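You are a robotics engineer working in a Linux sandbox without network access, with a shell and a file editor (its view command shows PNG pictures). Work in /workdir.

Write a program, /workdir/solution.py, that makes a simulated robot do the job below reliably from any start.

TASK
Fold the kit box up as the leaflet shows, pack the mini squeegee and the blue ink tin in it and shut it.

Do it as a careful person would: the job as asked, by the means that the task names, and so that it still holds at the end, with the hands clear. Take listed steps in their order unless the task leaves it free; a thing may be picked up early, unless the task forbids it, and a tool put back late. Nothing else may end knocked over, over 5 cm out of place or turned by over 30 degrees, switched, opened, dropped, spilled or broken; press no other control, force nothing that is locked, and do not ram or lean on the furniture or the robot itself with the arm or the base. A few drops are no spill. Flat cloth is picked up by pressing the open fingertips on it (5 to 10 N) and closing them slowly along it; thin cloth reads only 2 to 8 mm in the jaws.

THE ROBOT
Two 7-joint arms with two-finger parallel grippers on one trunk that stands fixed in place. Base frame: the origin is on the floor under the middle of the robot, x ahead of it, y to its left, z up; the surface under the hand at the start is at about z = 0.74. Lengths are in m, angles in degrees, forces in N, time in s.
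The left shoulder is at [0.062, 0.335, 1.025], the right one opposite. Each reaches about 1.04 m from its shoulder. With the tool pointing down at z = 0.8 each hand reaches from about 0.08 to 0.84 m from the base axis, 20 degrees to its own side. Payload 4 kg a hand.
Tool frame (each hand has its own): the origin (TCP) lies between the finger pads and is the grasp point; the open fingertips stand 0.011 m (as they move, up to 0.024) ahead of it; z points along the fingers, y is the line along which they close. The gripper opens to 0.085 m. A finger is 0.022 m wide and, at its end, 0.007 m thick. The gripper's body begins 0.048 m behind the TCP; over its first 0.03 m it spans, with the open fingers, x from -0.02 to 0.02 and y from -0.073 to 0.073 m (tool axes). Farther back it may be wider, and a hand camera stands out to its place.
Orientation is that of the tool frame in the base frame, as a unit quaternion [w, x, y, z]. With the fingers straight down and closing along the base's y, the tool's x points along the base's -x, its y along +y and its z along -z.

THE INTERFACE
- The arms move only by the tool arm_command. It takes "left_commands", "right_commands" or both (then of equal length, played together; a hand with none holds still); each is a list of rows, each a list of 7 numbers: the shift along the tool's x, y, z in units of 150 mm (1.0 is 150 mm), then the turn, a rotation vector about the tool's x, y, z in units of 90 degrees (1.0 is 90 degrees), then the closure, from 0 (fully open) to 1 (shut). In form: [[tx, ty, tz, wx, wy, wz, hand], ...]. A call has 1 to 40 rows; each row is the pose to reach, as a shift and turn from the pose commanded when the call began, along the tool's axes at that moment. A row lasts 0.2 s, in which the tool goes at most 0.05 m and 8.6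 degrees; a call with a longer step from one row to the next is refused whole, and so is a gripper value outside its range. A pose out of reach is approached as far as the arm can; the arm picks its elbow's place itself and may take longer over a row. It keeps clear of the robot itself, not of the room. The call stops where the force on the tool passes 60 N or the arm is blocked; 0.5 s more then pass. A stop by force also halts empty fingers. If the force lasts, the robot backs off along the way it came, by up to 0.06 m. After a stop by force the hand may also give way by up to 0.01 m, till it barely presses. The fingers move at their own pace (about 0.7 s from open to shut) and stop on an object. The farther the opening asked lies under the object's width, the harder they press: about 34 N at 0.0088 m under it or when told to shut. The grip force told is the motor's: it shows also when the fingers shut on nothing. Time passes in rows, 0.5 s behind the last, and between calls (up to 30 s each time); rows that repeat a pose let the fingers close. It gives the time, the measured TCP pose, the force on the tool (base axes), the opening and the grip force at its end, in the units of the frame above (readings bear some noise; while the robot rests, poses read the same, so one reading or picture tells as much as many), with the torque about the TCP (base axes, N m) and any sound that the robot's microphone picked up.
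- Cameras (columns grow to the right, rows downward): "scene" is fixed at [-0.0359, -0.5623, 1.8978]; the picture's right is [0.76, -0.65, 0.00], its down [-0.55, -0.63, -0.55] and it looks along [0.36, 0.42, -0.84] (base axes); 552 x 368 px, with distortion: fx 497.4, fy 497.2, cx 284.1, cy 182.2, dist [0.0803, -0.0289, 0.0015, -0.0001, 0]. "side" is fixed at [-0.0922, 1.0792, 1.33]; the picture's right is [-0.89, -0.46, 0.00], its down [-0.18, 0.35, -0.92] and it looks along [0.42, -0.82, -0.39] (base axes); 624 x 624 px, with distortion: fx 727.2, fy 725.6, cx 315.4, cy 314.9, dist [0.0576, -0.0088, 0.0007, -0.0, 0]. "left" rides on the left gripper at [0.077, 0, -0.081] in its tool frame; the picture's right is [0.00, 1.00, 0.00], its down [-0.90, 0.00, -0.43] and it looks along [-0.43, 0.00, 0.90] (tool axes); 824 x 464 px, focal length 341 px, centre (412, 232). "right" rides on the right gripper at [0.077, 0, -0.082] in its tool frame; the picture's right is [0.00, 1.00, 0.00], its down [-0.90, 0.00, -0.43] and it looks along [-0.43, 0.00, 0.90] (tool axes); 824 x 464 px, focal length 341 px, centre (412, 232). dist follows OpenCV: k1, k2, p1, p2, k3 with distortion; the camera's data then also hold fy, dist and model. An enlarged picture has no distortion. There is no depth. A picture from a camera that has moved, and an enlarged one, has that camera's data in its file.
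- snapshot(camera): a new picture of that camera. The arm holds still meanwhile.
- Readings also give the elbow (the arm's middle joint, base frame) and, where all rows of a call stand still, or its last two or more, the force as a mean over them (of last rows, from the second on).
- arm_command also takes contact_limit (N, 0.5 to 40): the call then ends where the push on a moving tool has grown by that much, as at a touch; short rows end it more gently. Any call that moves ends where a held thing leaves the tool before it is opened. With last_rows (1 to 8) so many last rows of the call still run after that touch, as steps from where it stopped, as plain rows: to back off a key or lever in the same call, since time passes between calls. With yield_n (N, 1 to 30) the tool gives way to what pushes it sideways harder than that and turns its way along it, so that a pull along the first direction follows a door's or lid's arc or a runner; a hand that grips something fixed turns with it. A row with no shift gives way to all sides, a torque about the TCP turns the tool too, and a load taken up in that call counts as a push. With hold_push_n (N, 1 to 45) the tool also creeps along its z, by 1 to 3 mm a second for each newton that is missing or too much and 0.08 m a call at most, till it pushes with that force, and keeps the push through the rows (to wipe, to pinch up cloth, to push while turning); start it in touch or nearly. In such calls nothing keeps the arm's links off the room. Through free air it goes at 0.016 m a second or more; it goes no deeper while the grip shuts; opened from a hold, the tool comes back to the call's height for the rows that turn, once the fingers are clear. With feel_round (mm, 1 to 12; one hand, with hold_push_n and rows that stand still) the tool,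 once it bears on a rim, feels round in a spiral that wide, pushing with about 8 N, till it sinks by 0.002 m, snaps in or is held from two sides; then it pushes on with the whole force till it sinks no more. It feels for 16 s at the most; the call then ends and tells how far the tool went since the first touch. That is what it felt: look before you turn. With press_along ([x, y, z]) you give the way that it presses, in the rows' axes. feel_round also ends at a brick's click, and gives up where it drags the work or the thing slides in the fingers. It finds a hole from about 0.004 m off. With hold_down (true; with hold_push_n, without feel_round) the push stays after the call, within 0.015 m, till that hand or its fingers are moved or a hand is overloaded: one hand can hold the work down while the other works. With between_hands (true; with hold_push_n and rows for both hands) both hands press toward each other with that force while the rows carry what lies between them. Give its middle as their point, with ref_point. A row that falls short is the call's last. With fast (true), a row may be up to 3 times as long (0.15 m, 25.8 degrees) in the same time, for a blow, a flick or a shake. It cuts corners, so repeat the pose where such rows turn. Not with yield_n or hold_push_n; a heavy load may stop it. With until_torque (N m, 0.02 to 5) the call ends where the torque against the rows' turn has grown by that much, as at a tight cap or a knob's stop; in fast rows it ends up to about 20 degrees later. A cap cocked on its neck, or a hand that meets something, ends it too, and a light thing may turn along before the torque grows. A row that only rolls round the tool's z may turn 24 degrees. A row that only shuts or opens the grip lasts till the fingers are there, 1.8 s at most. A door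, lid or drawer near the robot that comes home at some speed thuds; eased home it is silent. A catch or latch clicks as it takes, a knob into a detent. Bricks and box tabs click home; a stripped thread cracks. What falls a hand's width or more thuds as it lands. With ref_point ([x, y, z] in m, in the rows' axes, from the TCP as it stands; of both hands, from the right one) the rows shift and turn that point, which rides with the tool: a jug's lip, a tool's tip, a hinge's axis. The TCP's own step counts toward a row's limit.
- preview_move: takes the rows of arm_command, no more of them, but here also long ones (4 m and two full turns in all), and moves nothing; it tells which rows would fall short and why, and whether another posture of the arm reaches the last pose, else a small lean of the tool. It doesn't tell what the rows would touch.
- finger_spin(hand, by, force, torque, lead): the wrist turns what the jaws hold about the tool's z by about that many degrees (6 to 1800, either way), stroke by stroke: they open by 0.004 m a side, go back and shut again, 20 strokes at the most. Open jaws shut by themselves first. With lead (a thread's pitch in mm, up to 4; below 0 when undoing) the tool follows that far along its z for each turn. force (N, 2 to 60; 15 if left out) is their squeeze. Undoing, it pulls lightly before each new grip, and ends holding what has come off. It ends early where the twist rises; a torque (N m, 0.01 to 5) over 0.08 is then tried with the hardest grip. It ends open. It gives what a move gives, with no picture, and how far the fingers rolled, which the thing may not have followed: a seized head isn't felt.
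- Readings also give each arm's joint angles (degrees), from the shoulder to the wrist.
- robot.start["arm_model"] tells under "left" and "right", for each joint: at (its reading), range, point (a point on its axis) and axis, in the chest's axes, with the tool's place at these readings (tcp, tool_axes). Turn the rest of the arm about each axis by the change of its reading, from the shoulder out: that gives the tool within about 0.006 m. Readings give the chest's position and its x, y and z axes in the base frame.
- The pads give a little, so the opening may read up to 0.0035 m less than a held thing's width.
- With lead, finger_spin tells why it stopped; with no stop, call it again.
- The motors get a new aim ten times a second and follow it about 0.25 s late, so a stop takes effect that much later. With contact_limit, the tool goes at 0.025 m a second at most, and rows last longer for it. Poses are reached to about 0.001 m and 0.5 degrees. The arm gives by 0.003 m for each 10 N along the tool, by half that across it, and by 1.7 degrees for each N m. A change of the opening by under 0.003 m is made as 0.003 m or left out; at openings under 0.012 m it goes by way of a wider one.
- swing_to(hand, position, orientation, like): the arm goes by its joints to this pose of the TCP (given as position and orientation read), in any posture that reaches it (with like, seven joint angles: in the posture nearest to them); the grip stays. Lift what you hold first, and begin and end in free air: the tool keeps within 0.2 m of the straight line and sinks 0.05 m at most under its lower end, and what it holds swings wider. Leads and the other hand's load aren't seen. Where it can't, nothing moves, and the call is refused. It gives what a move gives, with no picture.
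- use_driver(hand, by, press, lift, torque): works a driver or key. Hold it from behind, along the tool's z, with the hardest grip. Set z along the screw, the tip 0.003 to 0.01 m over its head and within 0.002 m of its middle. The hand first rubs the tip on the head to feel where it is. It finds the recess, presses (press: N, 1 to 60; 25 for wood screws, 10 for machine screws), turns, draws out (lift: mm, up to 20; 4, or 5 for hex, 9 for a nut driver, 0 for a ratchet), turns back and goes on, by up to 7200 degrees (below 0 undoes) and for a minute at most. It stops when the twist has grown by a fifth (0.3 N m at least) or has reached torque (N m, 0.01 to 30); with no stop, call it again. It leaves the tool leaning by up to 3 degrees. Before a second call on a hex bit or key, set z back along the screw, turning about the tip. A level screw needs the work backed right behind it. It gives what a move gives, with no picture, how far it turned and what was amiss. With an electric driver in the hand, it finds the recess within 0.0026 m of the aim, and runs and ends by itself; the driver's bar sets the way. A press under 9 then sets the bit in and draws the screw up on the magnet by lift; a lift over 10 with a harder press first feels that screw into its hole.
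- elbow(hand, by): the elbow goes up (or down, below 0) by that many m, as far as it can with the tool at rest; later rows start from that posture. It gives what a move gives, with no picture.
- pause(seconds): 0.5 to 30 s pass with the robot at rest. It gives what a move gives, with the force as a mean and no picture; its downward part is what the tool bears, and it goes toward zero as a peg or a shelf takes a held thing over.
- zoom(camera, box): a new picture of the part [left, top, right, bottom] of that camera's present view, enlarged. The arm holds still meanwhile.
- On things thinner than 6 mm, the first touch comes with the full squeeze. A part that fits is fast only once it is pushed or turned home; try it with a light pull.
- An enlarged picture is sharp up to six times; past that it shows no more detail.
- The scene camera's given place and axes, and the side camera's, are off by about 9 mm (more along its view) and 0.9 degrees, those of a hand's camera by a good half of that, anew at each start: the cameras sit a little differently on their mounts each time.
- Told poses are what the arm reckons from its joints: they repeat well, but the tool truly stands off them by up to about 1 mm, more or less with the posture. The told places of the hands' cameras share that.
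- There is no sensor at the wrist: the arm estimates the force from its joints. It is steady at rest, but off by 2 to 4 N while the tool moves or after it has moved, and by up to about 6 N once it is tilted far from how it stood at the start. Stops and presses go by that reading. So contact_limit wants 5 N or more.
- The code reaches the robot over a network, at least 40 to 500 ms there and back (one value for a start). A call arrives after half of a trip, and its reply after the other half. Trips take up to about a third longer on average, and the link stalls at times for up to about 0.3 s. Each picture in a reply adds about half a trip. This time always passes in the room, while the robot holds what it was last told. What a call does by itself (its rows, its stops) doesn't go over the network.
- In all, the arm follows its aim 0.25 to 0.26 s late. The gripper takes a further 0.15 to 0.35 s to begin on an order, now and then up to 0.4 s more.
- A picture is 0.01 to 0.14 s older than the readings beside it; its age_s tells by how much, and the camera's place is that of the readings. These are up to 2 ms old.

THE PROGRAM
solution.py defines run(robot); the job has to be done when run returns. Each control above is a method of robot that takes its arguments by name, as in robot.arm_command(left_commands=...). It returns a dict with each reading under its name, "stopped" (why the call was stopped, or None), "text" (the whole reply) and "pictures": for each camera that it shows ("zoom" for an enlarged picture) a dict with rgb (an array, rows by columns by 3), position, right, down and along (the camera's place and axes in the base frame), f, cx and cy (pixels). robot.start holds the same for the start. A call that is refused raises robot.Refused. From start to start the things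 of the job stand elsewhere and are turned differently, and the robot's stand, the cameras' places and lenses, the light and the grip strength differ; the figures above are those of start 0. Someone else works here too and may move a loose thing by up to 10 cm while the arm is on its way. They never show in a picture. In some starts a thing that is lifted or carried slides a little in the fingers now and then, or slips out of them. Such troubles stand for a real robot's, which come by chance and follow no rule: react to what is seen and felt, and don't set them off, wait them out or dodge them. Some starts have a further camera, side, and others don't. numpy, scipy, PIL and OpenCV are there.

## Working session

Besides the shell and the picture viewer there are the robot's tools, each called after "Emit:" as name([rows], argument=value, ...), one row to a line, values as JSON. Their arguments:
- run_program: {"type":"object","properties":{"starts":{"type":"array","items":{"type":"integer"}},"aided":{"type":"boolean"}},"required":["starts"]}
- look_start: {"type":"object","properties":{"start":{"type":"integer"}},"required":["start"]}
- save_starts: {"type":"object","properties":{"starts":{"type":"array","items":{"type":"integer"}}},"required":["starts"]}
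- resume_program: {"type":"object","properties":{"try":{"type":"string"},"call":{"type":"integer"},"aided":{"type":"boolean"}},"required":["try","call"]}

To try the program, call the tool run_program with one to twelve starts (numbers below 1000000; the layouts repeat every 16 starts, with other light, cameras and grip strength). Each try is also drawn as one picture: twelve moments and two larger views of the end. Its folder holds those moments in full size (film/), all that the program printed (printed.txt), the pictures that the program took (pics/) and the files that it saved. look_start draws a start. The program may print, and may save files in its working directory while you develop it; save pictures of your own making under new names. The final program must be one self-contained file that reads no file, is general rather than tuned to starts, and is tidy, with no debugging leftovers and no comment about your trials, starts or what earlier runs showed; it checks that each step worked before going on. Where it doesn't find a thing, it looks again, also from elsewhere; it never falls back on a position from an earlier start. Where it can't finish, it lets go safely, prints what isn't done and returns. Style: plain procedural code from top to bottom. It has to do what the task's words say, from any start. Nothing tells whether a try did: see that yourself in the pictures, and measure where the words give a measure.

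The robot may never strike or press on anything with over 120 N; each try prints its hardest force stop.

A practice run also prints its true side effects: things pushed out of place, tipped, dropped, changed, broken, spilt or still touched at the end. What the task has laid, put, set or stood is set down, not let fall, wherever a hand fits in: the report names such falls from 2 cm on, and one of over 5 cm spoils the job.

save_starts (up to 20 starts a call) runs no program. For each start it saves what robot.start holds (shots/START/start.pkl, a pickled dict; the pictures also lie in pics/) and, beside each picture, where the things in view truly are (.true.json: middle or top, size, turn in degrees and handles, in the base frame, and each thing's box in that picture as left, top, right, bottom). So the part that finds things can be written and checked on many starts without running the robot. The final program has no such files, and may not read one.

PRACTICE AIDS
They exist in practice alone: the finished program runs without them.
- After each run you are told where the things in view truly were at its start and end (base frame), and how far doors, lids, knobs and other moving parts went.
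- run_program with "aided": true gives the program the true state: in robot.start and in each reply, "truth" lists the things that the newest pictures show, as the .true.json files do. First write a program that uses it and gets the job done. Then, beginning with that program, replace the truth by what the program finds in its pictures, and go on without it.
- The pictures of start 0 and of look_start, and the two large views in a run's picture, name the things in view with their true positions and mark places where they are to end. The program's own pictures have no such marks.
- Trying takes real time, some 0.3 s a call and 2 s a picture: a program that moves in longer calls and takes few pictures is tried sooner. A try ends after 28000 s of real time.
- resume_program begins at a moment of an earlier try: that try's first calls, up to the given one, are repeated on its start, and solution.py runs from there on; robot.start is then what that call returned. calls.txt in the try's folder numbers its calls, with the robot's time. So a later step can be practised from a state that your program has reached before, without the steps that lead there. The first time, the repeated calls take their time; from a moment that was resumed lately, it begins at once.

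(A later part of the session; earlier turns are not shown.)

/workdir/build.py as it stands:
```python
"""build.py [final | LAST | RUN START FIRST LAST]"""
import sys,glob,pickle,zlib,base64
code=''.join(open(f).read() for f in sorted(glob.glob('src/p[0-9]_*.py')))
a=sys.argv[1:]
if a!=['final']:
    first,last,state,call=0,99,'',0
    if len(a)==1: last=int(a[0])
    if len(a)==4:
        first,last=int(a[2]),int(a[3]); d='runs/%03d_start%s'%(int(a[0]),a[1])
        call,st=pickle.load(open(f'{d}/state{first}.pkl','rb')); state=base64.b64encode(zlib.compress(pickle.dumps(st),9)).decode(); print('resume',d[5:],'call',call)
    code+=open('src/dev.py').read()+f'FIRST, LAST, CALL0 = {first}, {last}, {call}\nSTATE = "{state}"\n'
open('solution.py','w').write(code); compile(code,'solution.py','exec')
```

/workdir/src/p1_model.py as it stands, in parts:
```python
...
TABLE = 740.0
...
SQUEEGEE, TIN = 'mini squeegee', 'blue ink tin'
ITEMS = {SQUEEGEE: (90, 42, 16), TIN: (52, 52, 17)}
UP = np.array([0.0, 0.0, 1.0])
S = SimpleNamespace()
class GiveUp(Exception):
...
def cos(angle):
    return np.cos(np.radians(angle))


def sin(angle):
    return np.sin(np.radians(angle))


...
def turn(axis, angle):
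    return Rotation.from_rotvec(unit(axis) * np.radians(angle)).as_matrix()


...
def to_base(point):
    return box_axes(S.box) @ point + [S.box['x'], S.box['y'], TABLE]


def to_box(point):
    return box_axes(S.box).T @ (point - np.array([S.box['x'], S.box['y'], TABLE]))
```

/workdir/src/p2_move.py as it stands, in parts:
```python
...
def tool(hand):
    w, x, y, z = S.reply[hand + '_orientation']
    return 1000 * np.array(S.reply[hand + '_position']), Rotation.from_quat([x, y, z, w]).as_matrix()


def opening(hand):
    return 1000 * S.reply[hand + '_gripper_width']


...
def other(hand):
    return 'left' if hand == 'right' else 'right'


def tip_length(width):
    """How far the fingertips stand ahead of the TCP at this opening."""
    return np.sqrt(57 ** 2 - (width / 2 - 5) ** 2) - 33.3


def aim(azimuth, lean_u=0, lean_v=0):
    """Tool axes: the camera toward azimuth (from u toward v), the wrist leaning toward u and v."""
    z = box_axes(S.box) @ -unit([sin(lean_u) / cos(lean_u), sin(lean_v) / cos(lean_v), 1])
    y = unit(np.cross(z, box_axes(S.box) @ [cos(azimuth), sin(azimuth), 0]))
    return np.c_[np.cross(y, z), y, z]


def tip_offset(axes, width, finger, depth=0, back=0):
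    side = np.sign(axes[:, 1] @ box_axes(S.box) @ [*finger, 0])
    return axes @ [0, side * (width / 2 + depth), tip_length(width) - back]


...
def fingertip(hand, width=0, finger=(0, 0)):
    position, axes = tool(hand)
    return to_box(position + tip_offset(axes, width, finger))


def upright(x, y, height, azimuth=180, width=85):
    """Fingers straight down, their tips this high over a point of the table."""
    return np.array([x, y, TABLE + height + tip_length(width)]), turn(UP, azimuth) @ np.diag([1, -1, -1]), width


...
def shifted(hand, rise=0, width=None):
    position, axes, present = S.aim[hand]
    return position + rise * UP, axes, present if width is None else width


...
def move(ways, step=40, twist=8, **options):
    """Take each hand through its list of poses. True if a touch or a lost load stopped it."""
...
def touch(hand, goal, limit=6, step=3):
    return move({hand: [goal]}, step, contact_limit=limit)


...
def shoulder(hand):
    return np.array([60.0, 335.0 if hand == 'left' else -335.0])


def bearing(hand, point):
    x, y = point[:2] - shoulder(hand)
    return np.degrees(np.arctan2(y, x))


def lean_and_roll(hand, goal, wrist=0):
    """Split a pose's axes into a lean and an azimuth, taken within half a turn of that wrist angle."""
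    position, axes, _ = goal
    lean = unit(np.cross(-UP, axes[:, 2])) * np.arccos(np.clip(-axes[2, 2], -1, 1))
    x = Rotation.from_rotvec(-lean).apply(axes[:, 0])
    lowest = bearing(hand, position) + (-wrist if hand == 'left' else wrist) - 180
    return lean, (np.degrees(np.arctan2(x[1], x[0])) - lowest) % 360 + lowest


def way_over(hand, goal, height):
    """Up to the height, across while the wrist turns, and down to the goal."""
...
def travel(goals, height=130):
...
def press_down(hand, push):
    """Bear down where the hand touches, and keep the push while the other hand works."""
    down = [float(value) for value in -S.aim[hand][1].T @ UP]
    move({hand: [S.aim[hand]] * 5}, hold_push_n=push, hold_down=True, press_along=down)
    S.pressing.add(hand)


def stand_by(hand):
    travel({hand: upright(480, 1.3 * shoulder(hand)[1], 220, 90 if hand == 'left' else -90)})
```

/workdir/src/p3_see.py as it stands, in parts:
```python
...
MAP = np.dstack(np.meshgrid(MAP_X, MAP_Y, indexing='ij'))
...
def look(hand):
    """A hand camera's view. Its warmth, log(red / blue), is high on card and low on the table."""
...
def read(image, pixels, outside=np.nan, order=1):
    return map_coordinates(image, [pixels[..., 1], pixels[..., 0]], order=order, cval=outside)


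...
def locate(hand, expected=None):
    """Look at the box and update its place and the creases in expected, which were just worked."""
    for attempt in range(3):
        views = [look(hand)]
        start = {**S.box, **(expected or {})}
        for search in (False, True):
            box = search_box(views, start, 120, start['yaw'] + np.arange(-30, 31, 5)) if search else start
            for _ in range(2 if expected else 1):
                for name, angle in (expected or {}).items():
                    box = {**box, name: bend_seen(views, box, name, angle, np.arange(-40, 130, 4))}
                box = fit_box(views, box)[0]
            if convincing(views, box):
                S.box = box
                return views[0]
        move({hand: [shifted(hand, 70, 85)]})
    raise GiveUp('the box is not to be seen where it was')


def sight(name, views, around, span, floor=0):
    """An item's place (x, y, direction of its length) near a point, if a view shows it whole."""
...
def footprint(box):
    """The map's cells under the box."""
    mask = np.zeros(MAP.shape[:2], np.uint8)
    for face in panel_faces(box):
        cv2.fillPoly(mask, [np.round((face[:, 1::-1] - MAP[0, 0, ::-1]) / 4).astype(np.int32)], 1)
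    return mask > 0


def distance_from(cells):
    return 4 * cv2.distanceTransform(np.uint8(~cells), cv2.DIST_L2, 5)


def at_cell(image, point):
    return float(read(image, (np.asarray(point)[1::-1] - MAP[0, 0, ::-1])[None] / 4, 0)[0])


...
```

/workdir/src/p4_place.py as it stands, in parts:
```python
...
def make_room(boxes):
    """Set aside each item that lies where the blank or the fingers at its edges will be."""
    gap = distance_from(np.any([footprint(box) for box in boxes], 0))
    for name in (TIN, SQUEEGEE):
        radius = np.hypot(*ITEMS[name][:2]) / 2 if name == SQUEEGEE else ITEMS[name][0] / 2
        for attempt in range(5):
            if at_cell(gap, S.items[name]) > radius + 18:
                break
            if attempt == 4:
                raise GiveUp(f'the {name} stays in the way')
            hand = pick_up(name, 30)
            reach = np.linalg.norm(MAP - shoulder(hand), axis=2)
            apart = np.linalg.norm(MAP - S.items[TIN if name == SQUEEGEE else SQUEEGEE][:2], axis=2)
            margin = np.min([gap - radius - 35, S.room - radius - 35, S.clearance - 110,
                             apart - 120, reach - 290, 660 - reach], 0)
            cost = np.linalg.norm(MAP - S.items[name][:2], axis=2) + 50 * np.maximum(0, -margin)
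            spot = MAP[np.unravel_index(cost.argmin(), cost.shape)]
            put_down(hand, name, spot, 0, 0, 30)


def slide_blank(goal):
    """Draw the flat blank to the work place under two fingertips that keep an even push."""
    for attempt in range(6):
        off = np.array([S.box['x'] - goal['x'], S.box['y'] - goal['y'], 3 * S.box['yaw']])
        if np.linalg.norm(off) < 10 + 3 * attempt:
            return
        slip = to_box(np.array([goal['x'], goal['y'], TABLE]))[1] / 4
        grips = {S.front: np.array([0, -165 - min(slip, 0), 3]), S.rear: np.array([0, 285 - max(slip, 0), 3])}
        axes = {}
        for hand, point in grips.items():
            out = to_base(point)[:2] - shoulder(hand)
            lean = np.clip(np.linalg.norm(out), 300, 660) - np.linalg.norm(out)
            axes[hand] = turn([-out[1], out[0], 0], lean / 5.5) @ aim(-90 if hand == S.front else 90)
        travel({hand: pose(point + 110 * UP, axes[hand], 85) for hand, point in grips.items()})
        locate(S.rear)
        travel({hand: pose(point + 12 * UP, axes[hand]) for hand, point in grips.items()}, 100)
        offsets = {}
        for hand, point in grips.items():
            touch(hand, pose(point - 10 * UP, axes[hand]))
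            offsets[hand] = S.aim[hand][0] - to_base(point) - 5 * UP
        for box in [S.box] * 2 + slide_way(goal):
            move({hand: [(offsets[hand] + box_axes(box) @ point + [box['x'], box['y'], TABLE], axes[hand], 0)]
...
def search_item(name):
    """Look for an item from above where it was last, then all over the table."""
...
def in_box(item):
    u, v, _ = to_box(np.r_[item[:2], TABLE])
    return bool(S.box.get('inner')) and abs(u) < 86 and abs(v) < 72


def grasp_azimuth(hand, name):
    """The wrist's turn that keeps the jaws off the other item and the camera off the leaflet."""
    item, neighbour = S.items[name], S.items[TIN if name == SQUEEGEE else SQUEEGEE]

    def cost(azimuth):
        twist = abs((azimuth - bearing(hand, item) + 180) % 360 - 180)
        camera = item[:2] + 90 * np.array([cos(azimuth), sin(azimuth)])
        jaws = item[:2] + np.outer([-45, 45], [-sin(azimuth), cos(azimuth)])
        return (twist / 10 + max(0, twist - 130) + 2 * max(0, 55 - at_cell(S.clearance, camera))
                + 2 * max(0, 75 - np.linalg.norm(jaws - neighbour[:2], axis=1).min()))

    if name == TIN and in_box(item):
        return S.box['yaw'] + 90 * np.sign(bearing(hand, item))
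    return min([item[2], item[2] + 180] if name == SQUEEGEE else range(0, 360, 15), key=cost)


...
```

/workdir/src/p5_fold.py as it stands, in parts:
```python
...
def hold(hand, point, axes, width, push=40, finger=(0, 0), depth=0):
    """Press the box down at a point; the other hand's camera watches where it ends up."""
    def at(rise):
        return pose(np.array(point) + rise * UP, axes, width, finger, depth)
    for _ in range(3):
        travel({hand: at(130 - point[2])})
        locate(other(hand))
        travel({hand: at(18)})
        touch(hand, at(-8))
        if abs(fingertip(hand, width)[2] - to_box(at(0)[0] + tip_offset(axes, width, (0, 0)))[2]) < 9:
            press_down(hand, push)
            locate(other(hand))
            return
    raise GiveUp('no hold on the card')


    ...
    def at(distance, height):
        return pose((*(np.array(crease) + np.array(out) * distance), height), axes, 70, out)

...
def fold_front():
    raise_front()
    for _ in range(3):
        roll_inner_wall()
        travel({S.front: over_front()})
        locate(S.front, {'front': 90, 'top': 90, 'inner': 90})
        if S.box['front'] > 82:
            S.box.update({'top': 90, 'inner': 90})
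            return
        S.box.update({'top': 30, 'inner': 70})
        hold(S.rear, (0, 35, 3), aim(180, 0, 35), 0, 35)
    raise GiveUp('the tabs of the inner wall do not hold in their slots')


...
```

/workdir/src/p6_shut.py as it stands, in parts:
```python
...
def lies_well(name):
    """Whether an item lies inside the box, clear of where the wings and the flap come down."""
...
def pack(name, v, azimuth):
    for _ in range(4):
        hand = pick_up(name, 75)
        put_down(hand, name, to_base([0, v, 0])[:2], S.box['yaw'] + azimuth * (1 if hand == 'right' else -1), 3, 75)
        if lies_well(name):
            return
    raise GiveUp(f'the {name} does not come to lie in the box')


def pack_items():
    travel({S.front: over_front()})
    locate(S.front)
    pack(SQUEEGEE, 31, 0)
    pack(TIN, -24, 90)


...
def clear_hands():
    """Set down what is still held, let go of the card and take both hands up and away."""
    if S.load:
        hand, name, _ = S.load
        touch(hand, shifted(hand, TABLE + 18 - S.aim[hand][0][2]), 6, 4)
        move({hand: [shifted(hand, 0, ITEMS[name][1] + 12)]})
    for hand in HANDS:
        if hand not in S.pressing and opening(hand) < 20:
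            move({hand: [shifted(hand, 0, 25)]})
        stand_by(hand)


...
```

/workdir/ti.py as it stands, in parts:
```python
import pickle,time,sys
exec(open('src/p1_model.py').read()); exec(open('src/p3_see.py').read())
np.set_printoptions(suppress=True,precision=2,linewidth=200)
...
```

```bash
cd /workdir && for s in 4 6; do cat runs/035_start$s/log.txt | cut -c1-230 | awk '/OOR/{n++; if(n>4) next} {print}'; echo; done; tail -42 runs/035_start4/moves.txt | head -28 | cut -c1-170; echo;  tail -44 runs/035_start6/moves.txt | head -20| cut -c1-170
```

```text
  0 t=0 STEP 0 prepare
 11 t=24 sight gee survey [497.5  10.3 144.2] err [ 0.5 -0.7 -0.8] z=8 tilt=0
 11 t=24 sight tin survey [290.2 -38.6 110. ] err [10.2  2.4 -0. ] z=8 tilt=0
 11 t=24 survey (390.9 286.9 28.0) err 0.5 0.2 0.1
 11 t=24 edge 224.0 work 470 mirror 1 {'left': array([-2.2, -4.2,  6.7, -0.1,  0.3, -0.1]), 'right': array([-4.7,  1.3, -4.9,  0.4, -0.3, -0.7])}
 13 t=30 sight tin pick_up [277.7 -42.1  90. ] err [-2.3 -1.1  0. ] z=8 tilt=0
 19 t=42 sight tin put_down [ 308.4 -185.1   17.7] err [-2.6 -0.1  0. ] z=38 tilt=0
 24 t=49 sight tin put_down [ 310.1 -183.4  156.8] err [-0.9 -0.4  0. ] z=8 tilt=0
 26 t=52 sight gee pick_up [497.2  11.6 144.9] err [ 0.2  0.6 -0.1] z=8 tilt=0
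 32 t=63 sight gee put_down [ 684.7 -156.3    4.8] err [-3.3 -2.3  4.8] z=39 tilt=1
 37 t=70 sight gee put_down [ 689.9 -149.     0. ] err [-1.1  0.   0. ] z=8 tilt=0
 39 t=73 slide_blank  57/2 (390.8 287.4 28.0) err 0.4 0.7 0.1
 59 t=104 slide_blank  110/0 (473.3 35.6 4.6) err 0.6 0.4 0.1
 61 t=107 slide_blank  84/0 (473.3 35.6 4.5) err 0.7 0.3 0.1
 72 t=123 slide_blank  108/0 (474.7 9.8 1.3) err 1.0 0.5 0.2
 72 t=123 STEP 1 raise_sides
 75 t=128 hold         108/0 (474.3 9.7 1.3) err 0.7 0.3 0.2
 79 t=134 hold         105/0 (474.4 9.8 1.3) err 0.9 0.4 0.3
 90 t=173 raise_sides  125/0 (476.2 10.8 0.9) err 0.8 0.3 0.2 s-=95/94 e--=-39/-38 e-+=-39/-38
 94 t=178 hold         124/0 (475.8 10.4 0.8) err 0.6 0.0 0.1
 98 t=184 hold         122/0 (475.6 10.8 0.8) err 0.3 0.5 0.2
110 t=225 raise_sides  133/0 (475.2 12.2 1.5) err 0.9 0.4 0.2 s+=95/95 e+-=-16/-41 e++=-40/-41
110 t=225 STEP 2 fold_ears
120 t=275 fold_ears    117/0 (475.4 12.8 1.4) err 0.4 0.5 -0.0 s-=89/89 e-+=103/87 s+=90/90 e++=91/88
126 t=291 hold         110/5 (476.7 12.7 1.1) err 2.1 1.0 -0.2 e--=-41/-38 e+-=-40/-40
130 t=298 hold         110/5 (476.6 12.4 1.1) err 1.6 0.6 -0.2
140 t=347 fold_ears    94/0 (478.0 10.9 0.9) err 1.6 0.5 -0.2 e--=84/87 e+-=84/88
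140 t=347 STEP 3 fold_front
159 t=391 raise_front  119/0 (478.2 11.3 1.4) err 1.0 1.7 0.3 front=48/45 top=0/25 inner=25/1 e-+=95/87
172 t=420 >> roll_inner_wall:936 fold_front:948 ['heard: click, click']
182 t=444 fold_front   76/0 (490.8 11.8 1.2) err -1.2 0.3 -0.3 front=126/90 top=92/94 inner=92/86 s-=92/? e--=86/90
182 t=444 STEP 4 raise_wings
185 t=450 hold         101/0 (492.9 12.0 1.5) err 1.1 0.5 0.1
189 t=458 hold         94/0 (493.0 13.1 1.5) err 0.2 0.6 0.0
199 t=491 raise_wings  94/0 (496.1 15.5 1.0) err 0.4 0.3 -0.1 w-=99/98 e-+=92/87
203 t=496 hold         108/0 (494.7 13.2 1.4) err 1.0 0.4 0.1
207 t=503 hold         85/0 (494.2 13.8 1.2) err 0.5 0.6 0.0
217 t=536 raise_wings  97/0 (495.1 14.8 1.4) err 0.8 0.6 0.1 w+=100/100
217 t=536 STEP 5 raise_flap
221 t=541 hold         108/0 (494.6 14.2 1.4) err 1.0 1.0 0.2 s-=89/90
225 t=548 hold         109/0 (494.6 14.0 1.4) err 0.8 0.3 0.1 s+=86/90
235 t=575 raise_flap   157/0 (495.9 17.6 1.3) err 1.1 3.2 0.1 flap=60/58 e-+=89/87
235 t=575 STEP 6 pack_items
239 t=581 pack_items   50/0 (493.4 14.4 1.2) err -1.2 0.1 -0.0 s-=92/90
241 t=585 sight gee pick_up [ 689.4 -149.     0. ] err [-1.6 -0.   0. ] z=8 tilt=0
248 t=595 sight gee pick_up [751.7 -68.5   1.1] err [0.7 1.5 0.1] z=8 tilt=0
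250 t=599 >> travel:288 pick_up:699 pack:1004 pack_items: ['left hand OOR: row 12 (row 12: joint 4 at its end (1 is at the shoulder); short by 0.02 m and 3.0 degrees)']
251 t=603 >> travel:288 pick_up:699 pack:1004 pack_items: ['left hand OOR: row 1 (row 1: joint 4 at its end (1 is at the shoulder); short by 0.027 m and 5.0 degrees)']
252 t=605 >> travel:288 pick_up:699 pack:1004 pack_items: ['left hand OOR: row 1 (row 1: joint 4 at its end (1 is at the shoulder); short by 0.025 m and 4.0 degrees)']
253 t=607 >> travel:288 pick_up:699 pack:1004 pack_items: ['left hand OOR: row 1 (row 1: joint 4 at its end (1 is at the shoulder); short by 0.025 m and 4.0 degrees)']
267 t=627 END clicks 2

  0 t=0 STEP 0 prepare
 11 t=24 sight gee survey [ 245.  -173.1   70.3] err [ 0.  -1.1  0.3] z=8 tilt=0
 11 t=24 sight tin survey [380. -70.  90.] err [-1.  1. -0.] z=8 tilt=0
 11 t=24 survey (434.7 260.1 -40.2) err -0.3 -0.3 -0.0
 11 t=24 edge 176.0 work 447.0 mirror -1 {'left': array([-0.4,  2.1, -0.5, -0.6, -0.6,  0. ]), 'right': array([ 1.3, -1.7,  2.6, -0.1, -0.2,  0.7])}
 13 t=29 sight tin pick_up [379.9 -72.3  11.3] err [-1.1 -1.3 -0. ] z=8 tilt=0
 19 t=40 sight tin put_down [ 635.5 -155.9   14. ] err [-2.5  0.1 -0. ] z=38 tilt=0
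 24 t=47 sight tin put_down [ 636.6 -155.5  135. ] err [-1.4  0.5  0. ] z=8 tilt=0
 26 t=53 sight gee pick_up [ 244.8 -171.2   69.8] err [-0.2  0.8 -0.2] z=8 tilt=0
 31 t=59 >> put_down:726 make_room:618 ['left hand OOR: row 18 (row 18: the arm would meet the other arm; short by 0.004 m and 4.0 degrees)']
 32 t=66 >> put_down:726 make_room:618 ['left hand OOR: row 1 (row 1: the arm would meet the other arm; short by 0.005 m and 4.0 degrees)']
 33 t=66 >> put_down:726 make_room:618 ['left hand OOR: row 1 (row 1: the arm would meet the other arm; short by 0.005 m and 4.0 degrees)']
 34 t=67 >> put_down:726 make_room:618 ['left hand OOR: row 1 (row 1: the arm would meet the other arm; short by 0.005 m and 4.0 degrees)']
 64 t=95 END clicks 0

219 538.5 let_go:278 travel:284 hold:765 raise_flap:97 right [-22.3 145.7  60. ] [ 1.7 -1.  -0.1] 42.0 [  28   52  -21   86  -13   27 -117] 
220 541.0 travel:288 hold:765 raise_flap:975 right [ -0.3  25.  150.9] [ 0.4 -0.2  0.1] 42.0 [  26   39  -13   84   -6   50 -120] 
222 543.6 travel:288 hold:767 raise_flap:975 right [-0.7 24.8 41.9] [2.4 0.7 0.8] 42.0 [  26   48  -13   89   -5   35 -118] 
223 545.9 touch:235 hold:768 raise_flap:975 right [-0.4 24.5 26.6] [-0.1  0.2  1.1] 42.0 [  26   50  -13   90   -6   34 -118] stopped in row 8 (right hand): the force on 
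224 547.6 press_down:295 hold:770 raise_flap:975 right [ 1.2 25.1 25.5] [-7.4 -9.6 38.7] 45.1 [  26   50  -13   89   -6   34 -117] 
226 552.0 travel:288 lift_edge:788 raise_flap:979 left [ -0.9 284.1  35.2] [1.5 0.2 1.1] 70.0 [  1  39   0 109  -7  33   4] 
227 555.0 touch:235 lift_edge:789 raise_flap:979 left [ -1.7 283.8  18.7] [-1.  -1.8  3. ] 70.0 [  2  41   0 110  -7  30   4] stopped in row 11 (left hand): the force on 
228 556.5 lift_edge:791 raise_flap:979 left [  0.9 277.4  18.5] [-0.7 10.   1.3] 71.3 [  3  41   0 110  -8  29   2] 
229 558.6 lift_edge:794 raise_flap:979 left [  1.2 276.2  38. ] [-0.9 15.6  2. ] 71.5 [  4  39   1 109  -7  32   1] 
230 563.3 lift_edge:799 raise_flap:979 left [  1.3 247.4  62.8] [-0.5  6.4  7.1] 71.3 [  8  36   2 108  -7  36  -3] 
231 565.1 raise_flap:980 left [  0.6 221.4  55.3] [0.5 2.7 2.3] 70.4 [ 10  37   1 108  -8  34  -5] 
233 571.1 raise_flap:982 left [ -0.7 273.4  97.2] [-0.3 -0.4 -0.3] 70.0 [  3  32   1 108  -7  40   1] 
234 574.8 travel:288 raise_flap:983 left [ -0.6 319.6 149.3] [ 0.3 -0.5  0.7] 84.7 [ 18  27  26 105 -15  51 -76] 
236 577.0 let_go:277 travel:284 pack_items:1012 right [-2.1 21.6 31.8] [ 0.4 -0.3 -0.1] 42.0 [  26   49  -12   90   -6   34 -117] stopped in row 1 (right hand): the held 
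237 577.9 let_go:278 travel:284 pack_items:1012 right [-2.1 21.4 62.3] [ 0.9 -0.1 -0.4] 42.0 [  26   46  -12   89   -7   38 -118] 
238 580.6 travel:288 pack_items:1012 right [   0.1 -170.7  139.6] [1.3 0.4 0.5] 85.1 [  19   32   -4   95    3   53 -113] 
240 584.8 travel:288 pick_up:699 pack:1004 pack_items: right [ 193.1 -167.9  115.2] [ 0.7 -0.6  0.1] 68.4 [  8  59 -22  48  20  76 -25] 
242 587.0 travel:288 pick_up:709 pack:1004 pack_items: right [ 193.1 -167.3   47.5] [ 0.1 -0.3  1.3] 68.4 [  7  64 -23  52  22  68 -27] 
243 588.9 touch:235 pick_up:710 pack:1004 pack_items:1 right [ 192.1 -167.4   24.2] [ 0.4  0.7 -1. ] 68.4 [  8  65 -22  53  22  65 -27] 
244 590.5 pick_up:711 pack:1004 pack_items:1014 right [ 192.2 -167.8   24.2] [ 0.5  0.5 -0.8] 32.3 [  8  65 -22  53  22  65 -27] 
245 592.0 pick_up:716 pack:1004 pack_items:1014 right [ 192.1 -167.8   24.2] [ 0.5  0.5 -0.8] 68.4 [  8  65 -22  53  22  65 -27] 
246 593.3 pick_up:717 pack:1004 pack_items:1014 right [ 192.  -167.9  114.3] [1.2 0.7 0.2] 68.4 [  8  59 -23  49  20  75 -25] 
247 595.1 travel:288 pick_up:699 pack:1004 pack_items: right [ 192.4 -167.5  114.7] [-0.1 -0.1 -1.2] 68.4 [  8  59 -22  48  20  76 -25] 
249 599.1 travel:288 stand_by:300 pick_up:697 pack:100 right [ -24.1 -449.9  229.2] [ 0.1 -0.6 -0.5] 85.1 [-18  21  -5  95   2  64 -77] 
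250 603.1 travel:288 pick_up:699 pack:1004 pack_items: left [206.9  -9.3 153.7] [-0.1  0.5  0.4] 68.0 [ 27  75  10   2 -10 102 -45] 
251 605.1 travel:288 pick_up:699 pack:1004 pack_items: left [205.4 -11.3 154.9] [-1.5  0.1 -0.1] 68.0 [ 27  74  11   4 -11 102 -44] 
252 606.7 travel:288 pick_up:699 pack:1004 pack_items: left [206.6 -13.4 154.3] [-0.8  0.   0.9] 68.0 [ 27  75  13   2 -13 102 -44] 
253 608.0 travel:288 pick_up:699 pack:1004 pack_items: left [206.8 -14.5 153.9] [-0.7  0.   0.5] 68.0 [ 27  75  13   1 -13 103 -44] 

18 40.0 put_down:726 make_room:618 right [422.3 188.4  53.6] [-0.7 -0.2 -0.3] 51.4 [ 14  54  -5  70   5  57 -20] 
20 41.3 put_down:731 make_room:618 right [422.4 187.5  39.9] [-0.8  0.6 -0.3] 51.4 [ 14  55  -5  70   5  55 -20] 
21 43.6 touch:235 put_down:734 make_room:618 right [422.4 187.7  23.9] [0.8 0.1 1. ] 51.4 [ 14  56  -5  70   5  53 -20] stopped in row 8 (right hand): the force on the to
22 44.8 put_down:737 make_room:618 right [422.4 187.7  23.9] [0.7 0.2 0.5] 64.0 [ 14  56  -5  70   5  53 -20] 
23 46.6 put_down:738 make_room:618 right [422.4 187.8 134.7] [-1.3  0.5 -0.6] 64.0 [ 14  48  -6  65   4  67 -19] 
25 52.9 travel:288 pick_up:699 make_room:611 left [134.6 453.1 116.2] [-0.3 -0.2  0.5] 68.4 [ 62  42 -13  82  10  57  32] 
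27 55.0 travel:288 pick_up:709 make_room:611 left [133.1 452.1  48. ] [-1.4  0.8 -0.9] 68.4 [ 63  48 -10  86  10  47  32] 
28 56.8 touch:235 pick_up:710 make_room:611 left [133.4 451.5  26.2] [-0.9 -1.4  0.6] 68.4 [ 64  50 -10  87  11  45  32] 
29 58.2 pick_up:711 make_room:611 left [133.4 451.5  26.2] [-0.9 -1.4  0.6] 42.2 [ 64  50 -10  87  11  45  32] 
30 59.2 pick_up:712 make_room:611 left [132.6 451.1  55.7] [-0.8  1.2  0. ] 42.2 [ 63  47 -11  86  10  48  32] 
31 65.6 put_down:726 make_room:618 left [184.  501.8  55.5] [-0.7  0.1  0.2] 42.2 [ 48  66 -56  68  53  72 -55] 
32 66.4 put_down:726 make_room:618 left [184.  501.7  55.7] [-0.8  0.1  0.1] 42.2 [ 48  66 -56  68  53  72 -55] 
33 67.2 put_down:726 make_room:618 left [184.1 501.6  55.7] [-0.7  0.1  0.1] 42.2 [ 48  66 -56  68  53  72 -55] 
34 68.0 put_down:726 make_room:618 left [184.  501.7  55.7] [-0.7  0.1  0.2] 42.2 [ 48  66 -56  68  53  72 -55] 
35 68.9 put_down:726 make_room:618 left [184.  501.7  55.7] [-0.7  0.2  0.2] 42.2 [ 48  66 -56  68  53  72 -55] 
36 69.7 put_down:726 make_room:618 left [184.  501.7  55.7] [-0.7  0.1  0.1] 42.2 [ 48  66 -56  68  53  72 -55] 
37 70.5 put_down:726 make_room:618 left [184.  501.7  55.7] [-0.7  0.1  0.2] 42.2 [ 48  66 -56  68  53  72 -55] 
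38 71.3 put_down:726 make_room:618 left [184.  501.7  55.7] [-0.7  0.1  0.1] 42.2 [ 48  66 -56  68  53  72 -55] 
39 72.1 put_down:726 make_room:618 left [184.  501.7  55.7] [-0.8  0.   0.2] 42.2 [ 48  66 -56  68  53  72 -55] 
40 72.9 put_down:726 make_room:618 left [184.  501.7  55.7] [-0.7  0.1  0.1] 42.2 [ 48  66 -56  68  53  72 -55] 
```

```bash
cd /workdir && cat lay.py | head -30; python3 lay.py
```

```text
import json,numpy as np
L={}
for n in range(16):
    t={}
    for c in ('scene','left','right','side'):
        try:
            for x in json.load(open(f'shots/{n}/pics/000_{c}.true.json'))['things']: t[x['name']]=x
        except FileNotFoundError: pass
    L[n]=t
if __name__=='__main__':
    for n,t in L.items():
        b=t['kit box'];s=t['mini squeegee'];i=t['blue ink tin'];l=t.get('box leaflet',{'centre':[0,0],'yaw':0})
        print(n,b['centre'][:2],b['yaw'],'sq',s['centre'][:2],s['yaw'],'tin',i['centre'][:2],'leaf',l['centre'][:2],l['yaw'],[ (k,v['centre'][:2]) for k,v in t.items() if 'kit' not in k and k not in('mini squeegee','blue ink tin','box leaflet')])
0 [0.533, 0.029] 16.0 sq [0.346, -0.211] 32.0 tin [0.478, -0.256] leaf [0, 0] 0 []
1 [0.473, 0.141] -177.0 sq [0.422, -0.268] -22.0 tin [0.354, -0.185] leaf [0.727, 0.074] -89.0 []
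2 [0.395, 0.1] 6.0 sq [0.452, -0.26] 22.0 tin [0.511, -0.167] leaf [0, 0] 0 []
3 [0.439, 0.116] -24.0 sq [0.322, -0.205] 167.0 tin [0.471, -0.19] leaf [0.745, 0.218] -99.0 []
4 [0.39, 0.287] 28.0 sq [0.497, 0.011] 145.0 tin [0.28, -0.041] leaf [0.786, 0.313] -84.0 [('lid', [0.83, -0.3])]
5 [0.383, 0.127] 16.0 sq [0.338, -0.191] 66.0 tin [0.565, -0.206] leaf [0.768, 0.11] -86.0 []
6 [0.435, 0.26] 140.0 sq [0.245, -0.172] -110.0 tin [0.381, -0.071] leaf [0.744, 0.209] -90.0 []
7 [0.442, 0.199] -20.0 sq [0.554, -0.023] 13.0 tin [0.343, -0.042] leaf [0, 0] 0 []
8 [0.424, 0.262] -15.0 sq [0.305, -0.001] -24.0 tin [0.47, -0.033] leaf [0, 0] 0 []
9 [0.406, 0.149] -2.0 sq [0.358, -0.235] -66.0 tin [0.601, -0.171] leaf [0.751, 0.099] -85.0 []
10 [0.485, 0.151] 5.0 sq [0.617, -0.245] 107.0 tin [0.493, -0.103] leaf [0, 0] 0 []
11 [0.436, 0.177] -21.0 sq [0.441, -0.22] 0.0 tin [0.613, -0.02] leaf [0.834, 0.316] -86.0 []
12 [0.476, 0.139] -8.0 sq [0.454, -0.241] -89.0 tin [0.452, -0.135] leaf [0, 0] 0 []
13 [0.462, 0.041] -11.0 sq [0.402, -0.348] -143.0 tin [0.47, -0.236] leaf [0, 0] 0 [('lid', [0.83, -0.5]), ('empty teal ink tub', [0.83, -0.5])]
14 [0.389, 0.216] 8.0 sq [0.394, -0.076] -23.0 tin [0.508, -0.169] leaf [0.73, 0.311] -87.0 []
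15 [0.607, 0.122] 20.0 sq [0.403, -0.041] 41.0 tin [0.539, -0.19] leaf [0, 0] 0 []
```

```bash
cd /workdir && python3 - <<'E'
p='src/p2_move.py'; s=open(p).read()
s=s.replace('''def lean_and_roll(''','''def reaching(hand, point):
    """The lean that keeps the wrist within the arm's reach when the fingers are at this point."""
    x, y = point[:2] - shoulder(hand)
    return turn([-y, x, 0], (np.clip(np.hypot(x, y), 280, 670) - np.hypot(x, y)) / 5.5)


def lean_and_roll(''')
open(p,'w').write(s)

p='src/p3_see.py'; s=open(p).read()
s=s.replace("np.arange(-40, 130, 4))","np.arange(-48, angle + 24, 4))")
open(p,'w').write(s)

p='src/p4_place.py'; s=open(p).read()
s=s.replace("""            hand = pick_up(name, 30)
            reach = np.linalg.norm(MAP - shoulder(hand), axis=2)
""","""            pick_up(name, 30)
            reach = np.linalg.norm(MAP - shoulder('right'), axis=2)
""").replace("reach - 290, 660 - reach]","reach - 310, 590 - reach]").replace("put_down(hand, name, spot, 0, 0, 30)","put_down(name, spot, bearing('right', spot), 0, 30)")
s=s.replace("""        axes = {}
        for hand, point in grips.items():
            out = to_base(point)[:2] - shoulder(hand)
            lean = np.clip(np.linalg.norm(out), 300, 660) - np.linalg.norm(out)
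            axes[hand] = turn([-out[1], out[0], 0], lean / 5.5) @ aim(-90 if hand == S.front else 90)
""","""        axes = {hand: reaching(hand, to_base(point)) @ aim(90 * np.sign(point[1])) for hand, point in grips.items()}
""")
a=s.index('def grasp_azimuth(')
s=s[:a]+'''def grasp_azimuth(name):
    """The wrist's turn that keeps the jaws off the other item and the camera off the leaflet."""
    item, neighbour = S.items[name], S.items[TIN if name == SQUEEGEE else SQUEEGEE]

    def cost(azimuth):
        twist = abs((azimuth - bearing('right', item) + 180) % 360 - 180)
        camera = item[:2] + 90 * np.array([cos(azimuth), sin(azimuth)])
        jaws = item[:2] + np.outer([-45, 45], [-sin(azimuth), cos(azimuth)])
        return (twist / 10 + max(0, twist - 130) + 2 * max(0, 55 - at_cell(S.clearance, camera))
                + 2 * max(0, 75 - np.linalg.norm(jaws - neighbour[:2], axis=1).min()))

    if name == TIN and in_box(item):
        return S.box['yaw'] + 90
    return min([item[2], item[2] + 180] if name == SQUEEGEE else range(0, 360, 15), key=cost)


def grasp(name, floor):
    """TCP position and tool axes that put the fingertips low on both sides of an item."""
    item, width = S.items[name], ITEMS[name][1]
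    axes = reaching('right', item) @ upright(0, 0, 0, grasp_azimuth(name))[1]
    tip = np.r_[item[:2], TABLE + floor + 4 + 0.4 * width * abs(axes[2, 1])]
    return tip - tip_length(width) * axes[:, 2], axes


def pick_up(name, lift):
    """Grip an item across its width with the right hand and raise it."""
    hand, width = 'right', ITEMS[name][1]
    for _ in range(8):
        item = S.items[name]
        if np.linalg.norm(S.aim['left'][0][:2] - item[:2]) < 380:
            stand_by('left')
        wide = width + (14 if in_box(item) else 26)
        position, axes = grasp(name, 0)
        travel({hand: (position + 90 * UP, axes, wide)})
        seen = sight(name, [look(hand)], item, 170)
        if seen is None:
            search_item(name)
            continue
        S.items[name] = seen
        if np.linalg.norm(seen[:2] - item[:2]) > 15 or name == SQUEEGEE and abs(sin(seen[2] - item[2])) > 0.2:
            continue
        position, axes = grasp(name, 3 * (at_cell(distance_from(footprint(S.box)), seen) < 1))
        travel({hand: (position + 22 * UP, axes, wide)}, 90)
        if not touch(hand, (position, axes, wide), 8, 4):
            move({hand: [shifted(hand, 0, width - 10)]})
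            if abs(opening(hand) - width) < 7 and not move({hand: [shifted(hand, lift)]}, 20) \\
                    and abs(opening(hand) - width) < 7:
                S.load = name
                return
        move({hand: [shifted(hand, 0, wide)]})
        move({hand: [shifted(hand, 90)]})
    raise GiveUp(f'the {name} does not stay in the jaws')


def put_down(name, spot, azimuth, floor, height):
    """Carry the held item to a spot, set it down, and see where it lies. False if it slipped out."""
    hand, width = 'right', ITEMS[name][1]
    position, axes, _ = upright(*spot, floor + 4, azimuth, width)
    above = (height - floor) * UP
    lost = move({hand: way_over(hand, (position + above, axes, width - 10), height)}, 25, 6) or opening(hand) < width - 7
    if not lost:
        held = sight(name, [look(hand)], spot, 100, height)
        if held is not None and np.linalg.norm(held[:2] - spot) < 35:
            position[:2] += spot - held[:2]
        lost = move({hand: [(position + above, axes, width - 10), (position + 16 * UP, axes, width - 10)]}, 15)
    if not lost:
        touch(hand, (position - 6 * UP, axes, width - 10), 6, 3)
        lost = opening(hand) < width - 7
    S.load = None
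    S.items[name] = np.r_[tool(hand)[0][:2], azimuth]
    move({hand: [shifted(hand, 0, width + 12)]})
    move({hand: [shifted(hand, TABLE + 135 - S.aim[hand][0][2])]}, 25)
    seen = sight(name, [look(hand)], S.items[name], 170, floor)
    if seen is None:
        search_item(name)
    else:
        S.items[name] = seen
    return not lost


'''
open(p,'w').write(s)

p='src/p6_shut.py'; s=open(p).read()
s=s.replace("""        hand = pick_up(name, 75)
        put_down(hand, name, to_base([0, v, 0])[:2], S.box['yaw'] + azimuth * (1 if hand == 'right' else -1), 3, 75)
        if lies_well(name):
""","""        pick_up(name, 75)
        if put_down(name, to_base([0, v, 0])[:2], S.box['yaw'] + azimuth, 3, 75) and lies_well(name):
""")
s=s.replace("""        hand, name, _ = S.load
        touch(hand, shifted(hand, TABLE + 18 - S.aim[hand][0][2]), 6, 4)
        move({hand: [shifted(hand, 0, ITEMS[name][1] + 12)]})
""","""        touch('right', shifted('right', TABLE + 18 - S.aim['right'][0][2]), 6, 4)
        move({'right': [shifted('right', 0, ITEMS[S.load][1] + 12)]})
""")
s=s.replace("""    locate(S.front)
    pack(SQUEEGEE""","""    locate(S.front)
    stand_by('left')
    pack(SQUEEGEE""")
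open(p,'w').write(s)

p='src/p5_fold.py'; s=open(p).read()
s=s.replace("""        if abs(fingertip(hand, width)[2] - to_box(at(0)[0] + tip_offset(axes, width, (0, 0)))[2]) < 9:
            press_down(hand, push)
            locate(other(hand))
            return
""","""        if abs(tool(hand)[0][2] - at(0)[0][2]) < 9:
            press_down(hand, push)
            locate(other(hand))
            if np.linalg.norm(tool(hand)[0] - at(0)[0]) < 16:
                return
""")
s=s.replace("S.box.update({'top': 90, 'inner': 90})","S.box.update({'front': 90, 'top': 90, 'inner': 90})")
open(p,'w').write(s)
E
python3 build.py 99
```

```text
(no output)
```

Emit:
run_program(starts=[4,6], aided=true)

```text
start 4: the program ran to its end; ended at 702 s after 283 calls; force stops 0; side effects: none; picture: runs/036_start4/film.png
truly, at the start (base frame, m): kit box middle [0.39, 0.287, 0.741], turned 28.0 degrees; mini squeegee middle [0.497, 0.011, 0.748], turned 145.0 degrees; kit box inside top [0.389, 0.288, 0.743], turned 28.0 degrees; blue ink tin middle [0.28, -0.041, 0.748], turned 1.0 degrees; kit box right back ear middle [0.447, 0.427, 0.741], turned to 0.0 degrees (shut 90.0, open 0.0); kit box right lid wing middle [0.388, 0.512, 0.741], turned to 0.0 degrees (shut 90.0, open 0.0); kit box right side middle [0.492, 0.341, 0.741], turned to -0.0 degrees (shut 90.0, open 0.0); kit box back wall middle [0.343, 0.376, 0.741], turned to -0.0 degrees (shut 90.0, open 0.0); kit box lid middle [0.298, 0.46, 0.741], turned to -0.0 degrees (shut 90.0, open 0.0); kit box lid flap middle [0.256, 0.54, 0.741], turned to 0.0 degrees (shut 90.0, open 0.0); kit box right front ear middle [0.538, 0.255, 0.741], turned to -0.0 degrees (shut 90.0, open 0.0);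 lid middle [0.83, -0.3, 0.821], turned -85.0 degrees; kit box left lid wing middle [0.205, 0.414, 0.741], turned to 0.0 degrees (shut 90.0, open 0.0); kit box left back ear middle [0.243, 0.319, 0.741], turned to 0.0 degrees (shut 90.0, open 0.0); kit box front wall middle [0.437, 0.198, 0.741], turned to -0.0 degrees (shut 90.0, open 0.0); box leaflet middle [0.786, 0.313, 0.873], turned -84.0 degrees
truly, at the end (base frame, m): kit box middle [0.496, 0.007, 0.741], turned 1.0 degrees; mini squeegee middle [0.495, 0.022, 0.751], turned -179.0 degrees; kit box inside top [0.496, 0.009, 0.743], turned 1.0 degrees; blue ink tin middle [0.495, -0.028, 0.751], turned 31.0 degrees; kit box lid flap middle [0.493, 0.283, 0.762], turned to 57.7 degrees (shut 90.0, open 0.0); kit box left lid wing middle [0.415, 0.206, 0.763], turned to 98.4 degrees (shut 90.0, open 0.0); kit box right lid wing middle [0.572, 0.207, 0.763], turned to 99.2 degrees (shut 90.0, open 0.0); kit box lid middle [0.494, 0.203, 0.741], turned to -0.0 degrees (shut 90.0, open 0.0); box leaflet middle [0.786, 0.313, 0.873], turned -84.0 degrees; kit box wall top middle [0.497, -0.102, 0.788], turned to 54.4 degrees (shut 90.0, open 0.0); kit box back wall middle [0.495, 0.108, 0.741], turned to 0.0 degrees (shut 90.0, open 0.0); kit box inner wall middle [0.496, -0.073, 0.798], turned to 64.9 degrees (shut 90.0, open 0.0); lid middle [0.83, -0.3, 0.821], turned -85.0 degrees; kit box front wall middle [0.497, -0.084, 0.763], turned to 48.6 degrees (shut 90.0, open 0.0); kit box left back ear middle [0.438, 0.077, 0.77], turned to 85.0 degrees (shut 90.0, open 0.0); kit box right back ear middle [0.552, 0.077, 0.77], turned to 86.8 degrees (shut 90.0, open 0.0)
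truly, parts that move: kit box right back ear turns from 90 (shut) to 0 (open) degrees: 0 at the start, -71.5 to 147 on the way, 86.8 at the end; kit box right lid wing turns from 90 (shut) to 0 (open) degrees: 0 at the start, 0 to 166.1 on the way, 99.2 at the end; kit box right side turns from 90 (shut) to 0 (open) degrees: -0 at the start, -0 to 158.9 on the way, 90.5 at the end; kit box back wall turns from 90 (shut) to 0 (open) degrees: -0 at the start, -1.1 to 3.8 on the way, 0 at the end; kit box lid turns from 90 (shut) to 0 (open) degrees: -0 at the start, -0.4 to 3.3 on the way, -0 at the end; kit box lid flap turns from 90 (shut) to 0 (open) degrees: 0 at the start, 0 to 103.8 on the way, 57.7 at the end; kit box right front ear turns from 90 (shut) to 0 (open) degrees: -0 at the start, -71.6 to 148.4 on the way, 87.6 at the end; kit box left lid wing turns from 90 (shut) to 0 (open) degrees: 0 at the start, 0 to 164.5 on the way, 98.4 at the end
Stopped: stopped in row 37 (right hand): the arm was blocked; the commanded pose is now the measured one. Not done: shutting the lid.

start 6: the program ran to its end; ended at 609 s after 253 calls; force stops 0; side effects: none; picture: runs/036_start6/film.png
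truly, at the start (base frame, m): kit box middle [0.435, 0.26, 0.741], turned 140.0 degrees; mini squeegee middle [0.245, -0.172, 0.748], turned -110.0 degrees; kit box inside top [0.434, 0.259, 0.743], turned 140.0 degrees; blue ink tin middle [0.381, -0.071, 0.748], turned 98.0 degrees; kit box inner wall middle [0.541, 0.387, 0.741], turned to -0.0 degrees (shut 90.0, open 0.0); kit box right front ear middle [0.409, 0.409, 0.741], turned to -0.0 degrees (shut 90.0, open 0.0); kit box wall top middle [0.521, 0.362, 0.741], turned to -0.0 degrees (shut 90.0, open 0.0); kit box front wall middle [0.5, 0.338, 0.741], turned to -0.0 degrees (shut 90.0, open 0.0); kit box right side middle [0.346, 0.335, 0.741], turned to -0.0 degrees (shut 90.0, open 0.0); kit box left lid wing middle [0.386, 0.041, 0.741], turned to 0.0 degrees (shut 90.0, open 0.0); kit box left front ear middle [0.586, 0.261, 0.741], turned to -0.0 degrees (shut 90.0, open 0.0); kit box left back ear middle [0.46, 0.111, 0.741], turned to 0.0 degrees (shut 90.0, open 0.0); kit box left side middle [0.523, 0.186, 0.741], turned to -0.0 degrees (shut 90.0, open 0.0); kit box right back ear middle [0.284, 0.26, 0.741], turned to 0.0 degrees (shut 90.0, open 0.0); box leaflet middle [0.744, 0.209, 0.873], turned -90.0 degrees; kit box back wall middle [0.37, 0.183, 0.741], turned to -0.0 degrees (shut 90.0, open 0.0)
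truly, at the end (base frame, m): kit box middle [0.455, 0.005, 0.741], turned 179.0 degrees; mini squeegee middle [0.496, -0.4, 0.748], turned 172.0 degrees; kit box inside top [0.455, 0.004, 0.743], turned 179.0 degrees; blue ink tin middle [0.378, -0.374, 0.748], turned 46.0 degrees; kit box lid flap middle [0.452, -0.282, 0.742], turned to 0.0 degrees (shut 90.0, open 0.0); lid middle [0.78, -0.4, 0.821], turned -85.0 degrees; kit box lid middle [0.453, -0.191, 0.742], turned to -0.0 degrees (shut 90.0, open 0.0); kit box left lid wing middle [0.556, -0.195, 0.742], turned to 0.3 degrees (shut 90.0, open 0.0); kit box right lid wing middle [0.349, -0.193, 0.742], turned to 0.2 degrees (shut 90.0, open 0.0); empty teal ink tub middle [0.78, -0.4, 0.781], turned -85.0 degrees; box leaflet middle [0.744, 0.209, 0.873], turned -90.0 degrees; kit box wall top middle [0.455, 0.074, 0.8], turned to 90.3 degrees (shut 90.0, open 0.0); kit box back wall middle [0.454, -0.095, 0.742], turned to 0.0 degrees (shut 90.0, open 0.0); kit box front wall middle [0.455, 0.077, 0.771], turned to 89.5 degrees (shut 90.0, open 0.0); kit box left front ear middle [0.513, 0.073, 0.771], turned to 89.6 degrees (shut 90.0, open 0.0); kit box inner wall middle [0.455, 0.07, 0.771], turned to 89.0 degrees (shut 90.0, open 0.0)
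truly, parts that move: kit box inner wall turns from 90 (shut) to 0 (open) degrees: -0 at the start, -0.9 to 112 on the way, 89 at the end; kit box right front ear turns from 90 (shut) to 0 (open) degrees: -0 at the start, -56.1 to 146.9 on the way, 89.6 at the end; kit box wall top turns from 90 (shut) to 0 (open) degrees: -0 at the start, -0.5 to 92.3 on the way, 90.3 at the end; kit box front wall turns from 90 (shut) to 0 (open) degrees: -0 at the start, -0.1 to 90.5 on the way, 89.5 at the end; kit box right side turns from 90 (shut) to 0 (open) degrees: -0 at the start, -0 to 154.1 on the way, 89.4 at the end; kit box left lid wing turns from 90 (shut) to 0 (open) degrees: 0 at the start, 0 to 0.5 on the way, 0.3 at the end; kit box left front ear turns from 90 (shut) to 0 (open) degrees: -0 at the start, -73.2 to 146.6 on the way, 89.6 at the end; kit box left back ear turns from 90 (shut) to 0 (open) degrees: 0 at the start, -73.2 to 145.3 on the way, 85.8 at the end
Stopped: the tabs of the inner wall do not hold in their slots. Not done: locking the front wall; raising the wings; raising the flap; packing the squeegee and the tin; shutting the lid.
```

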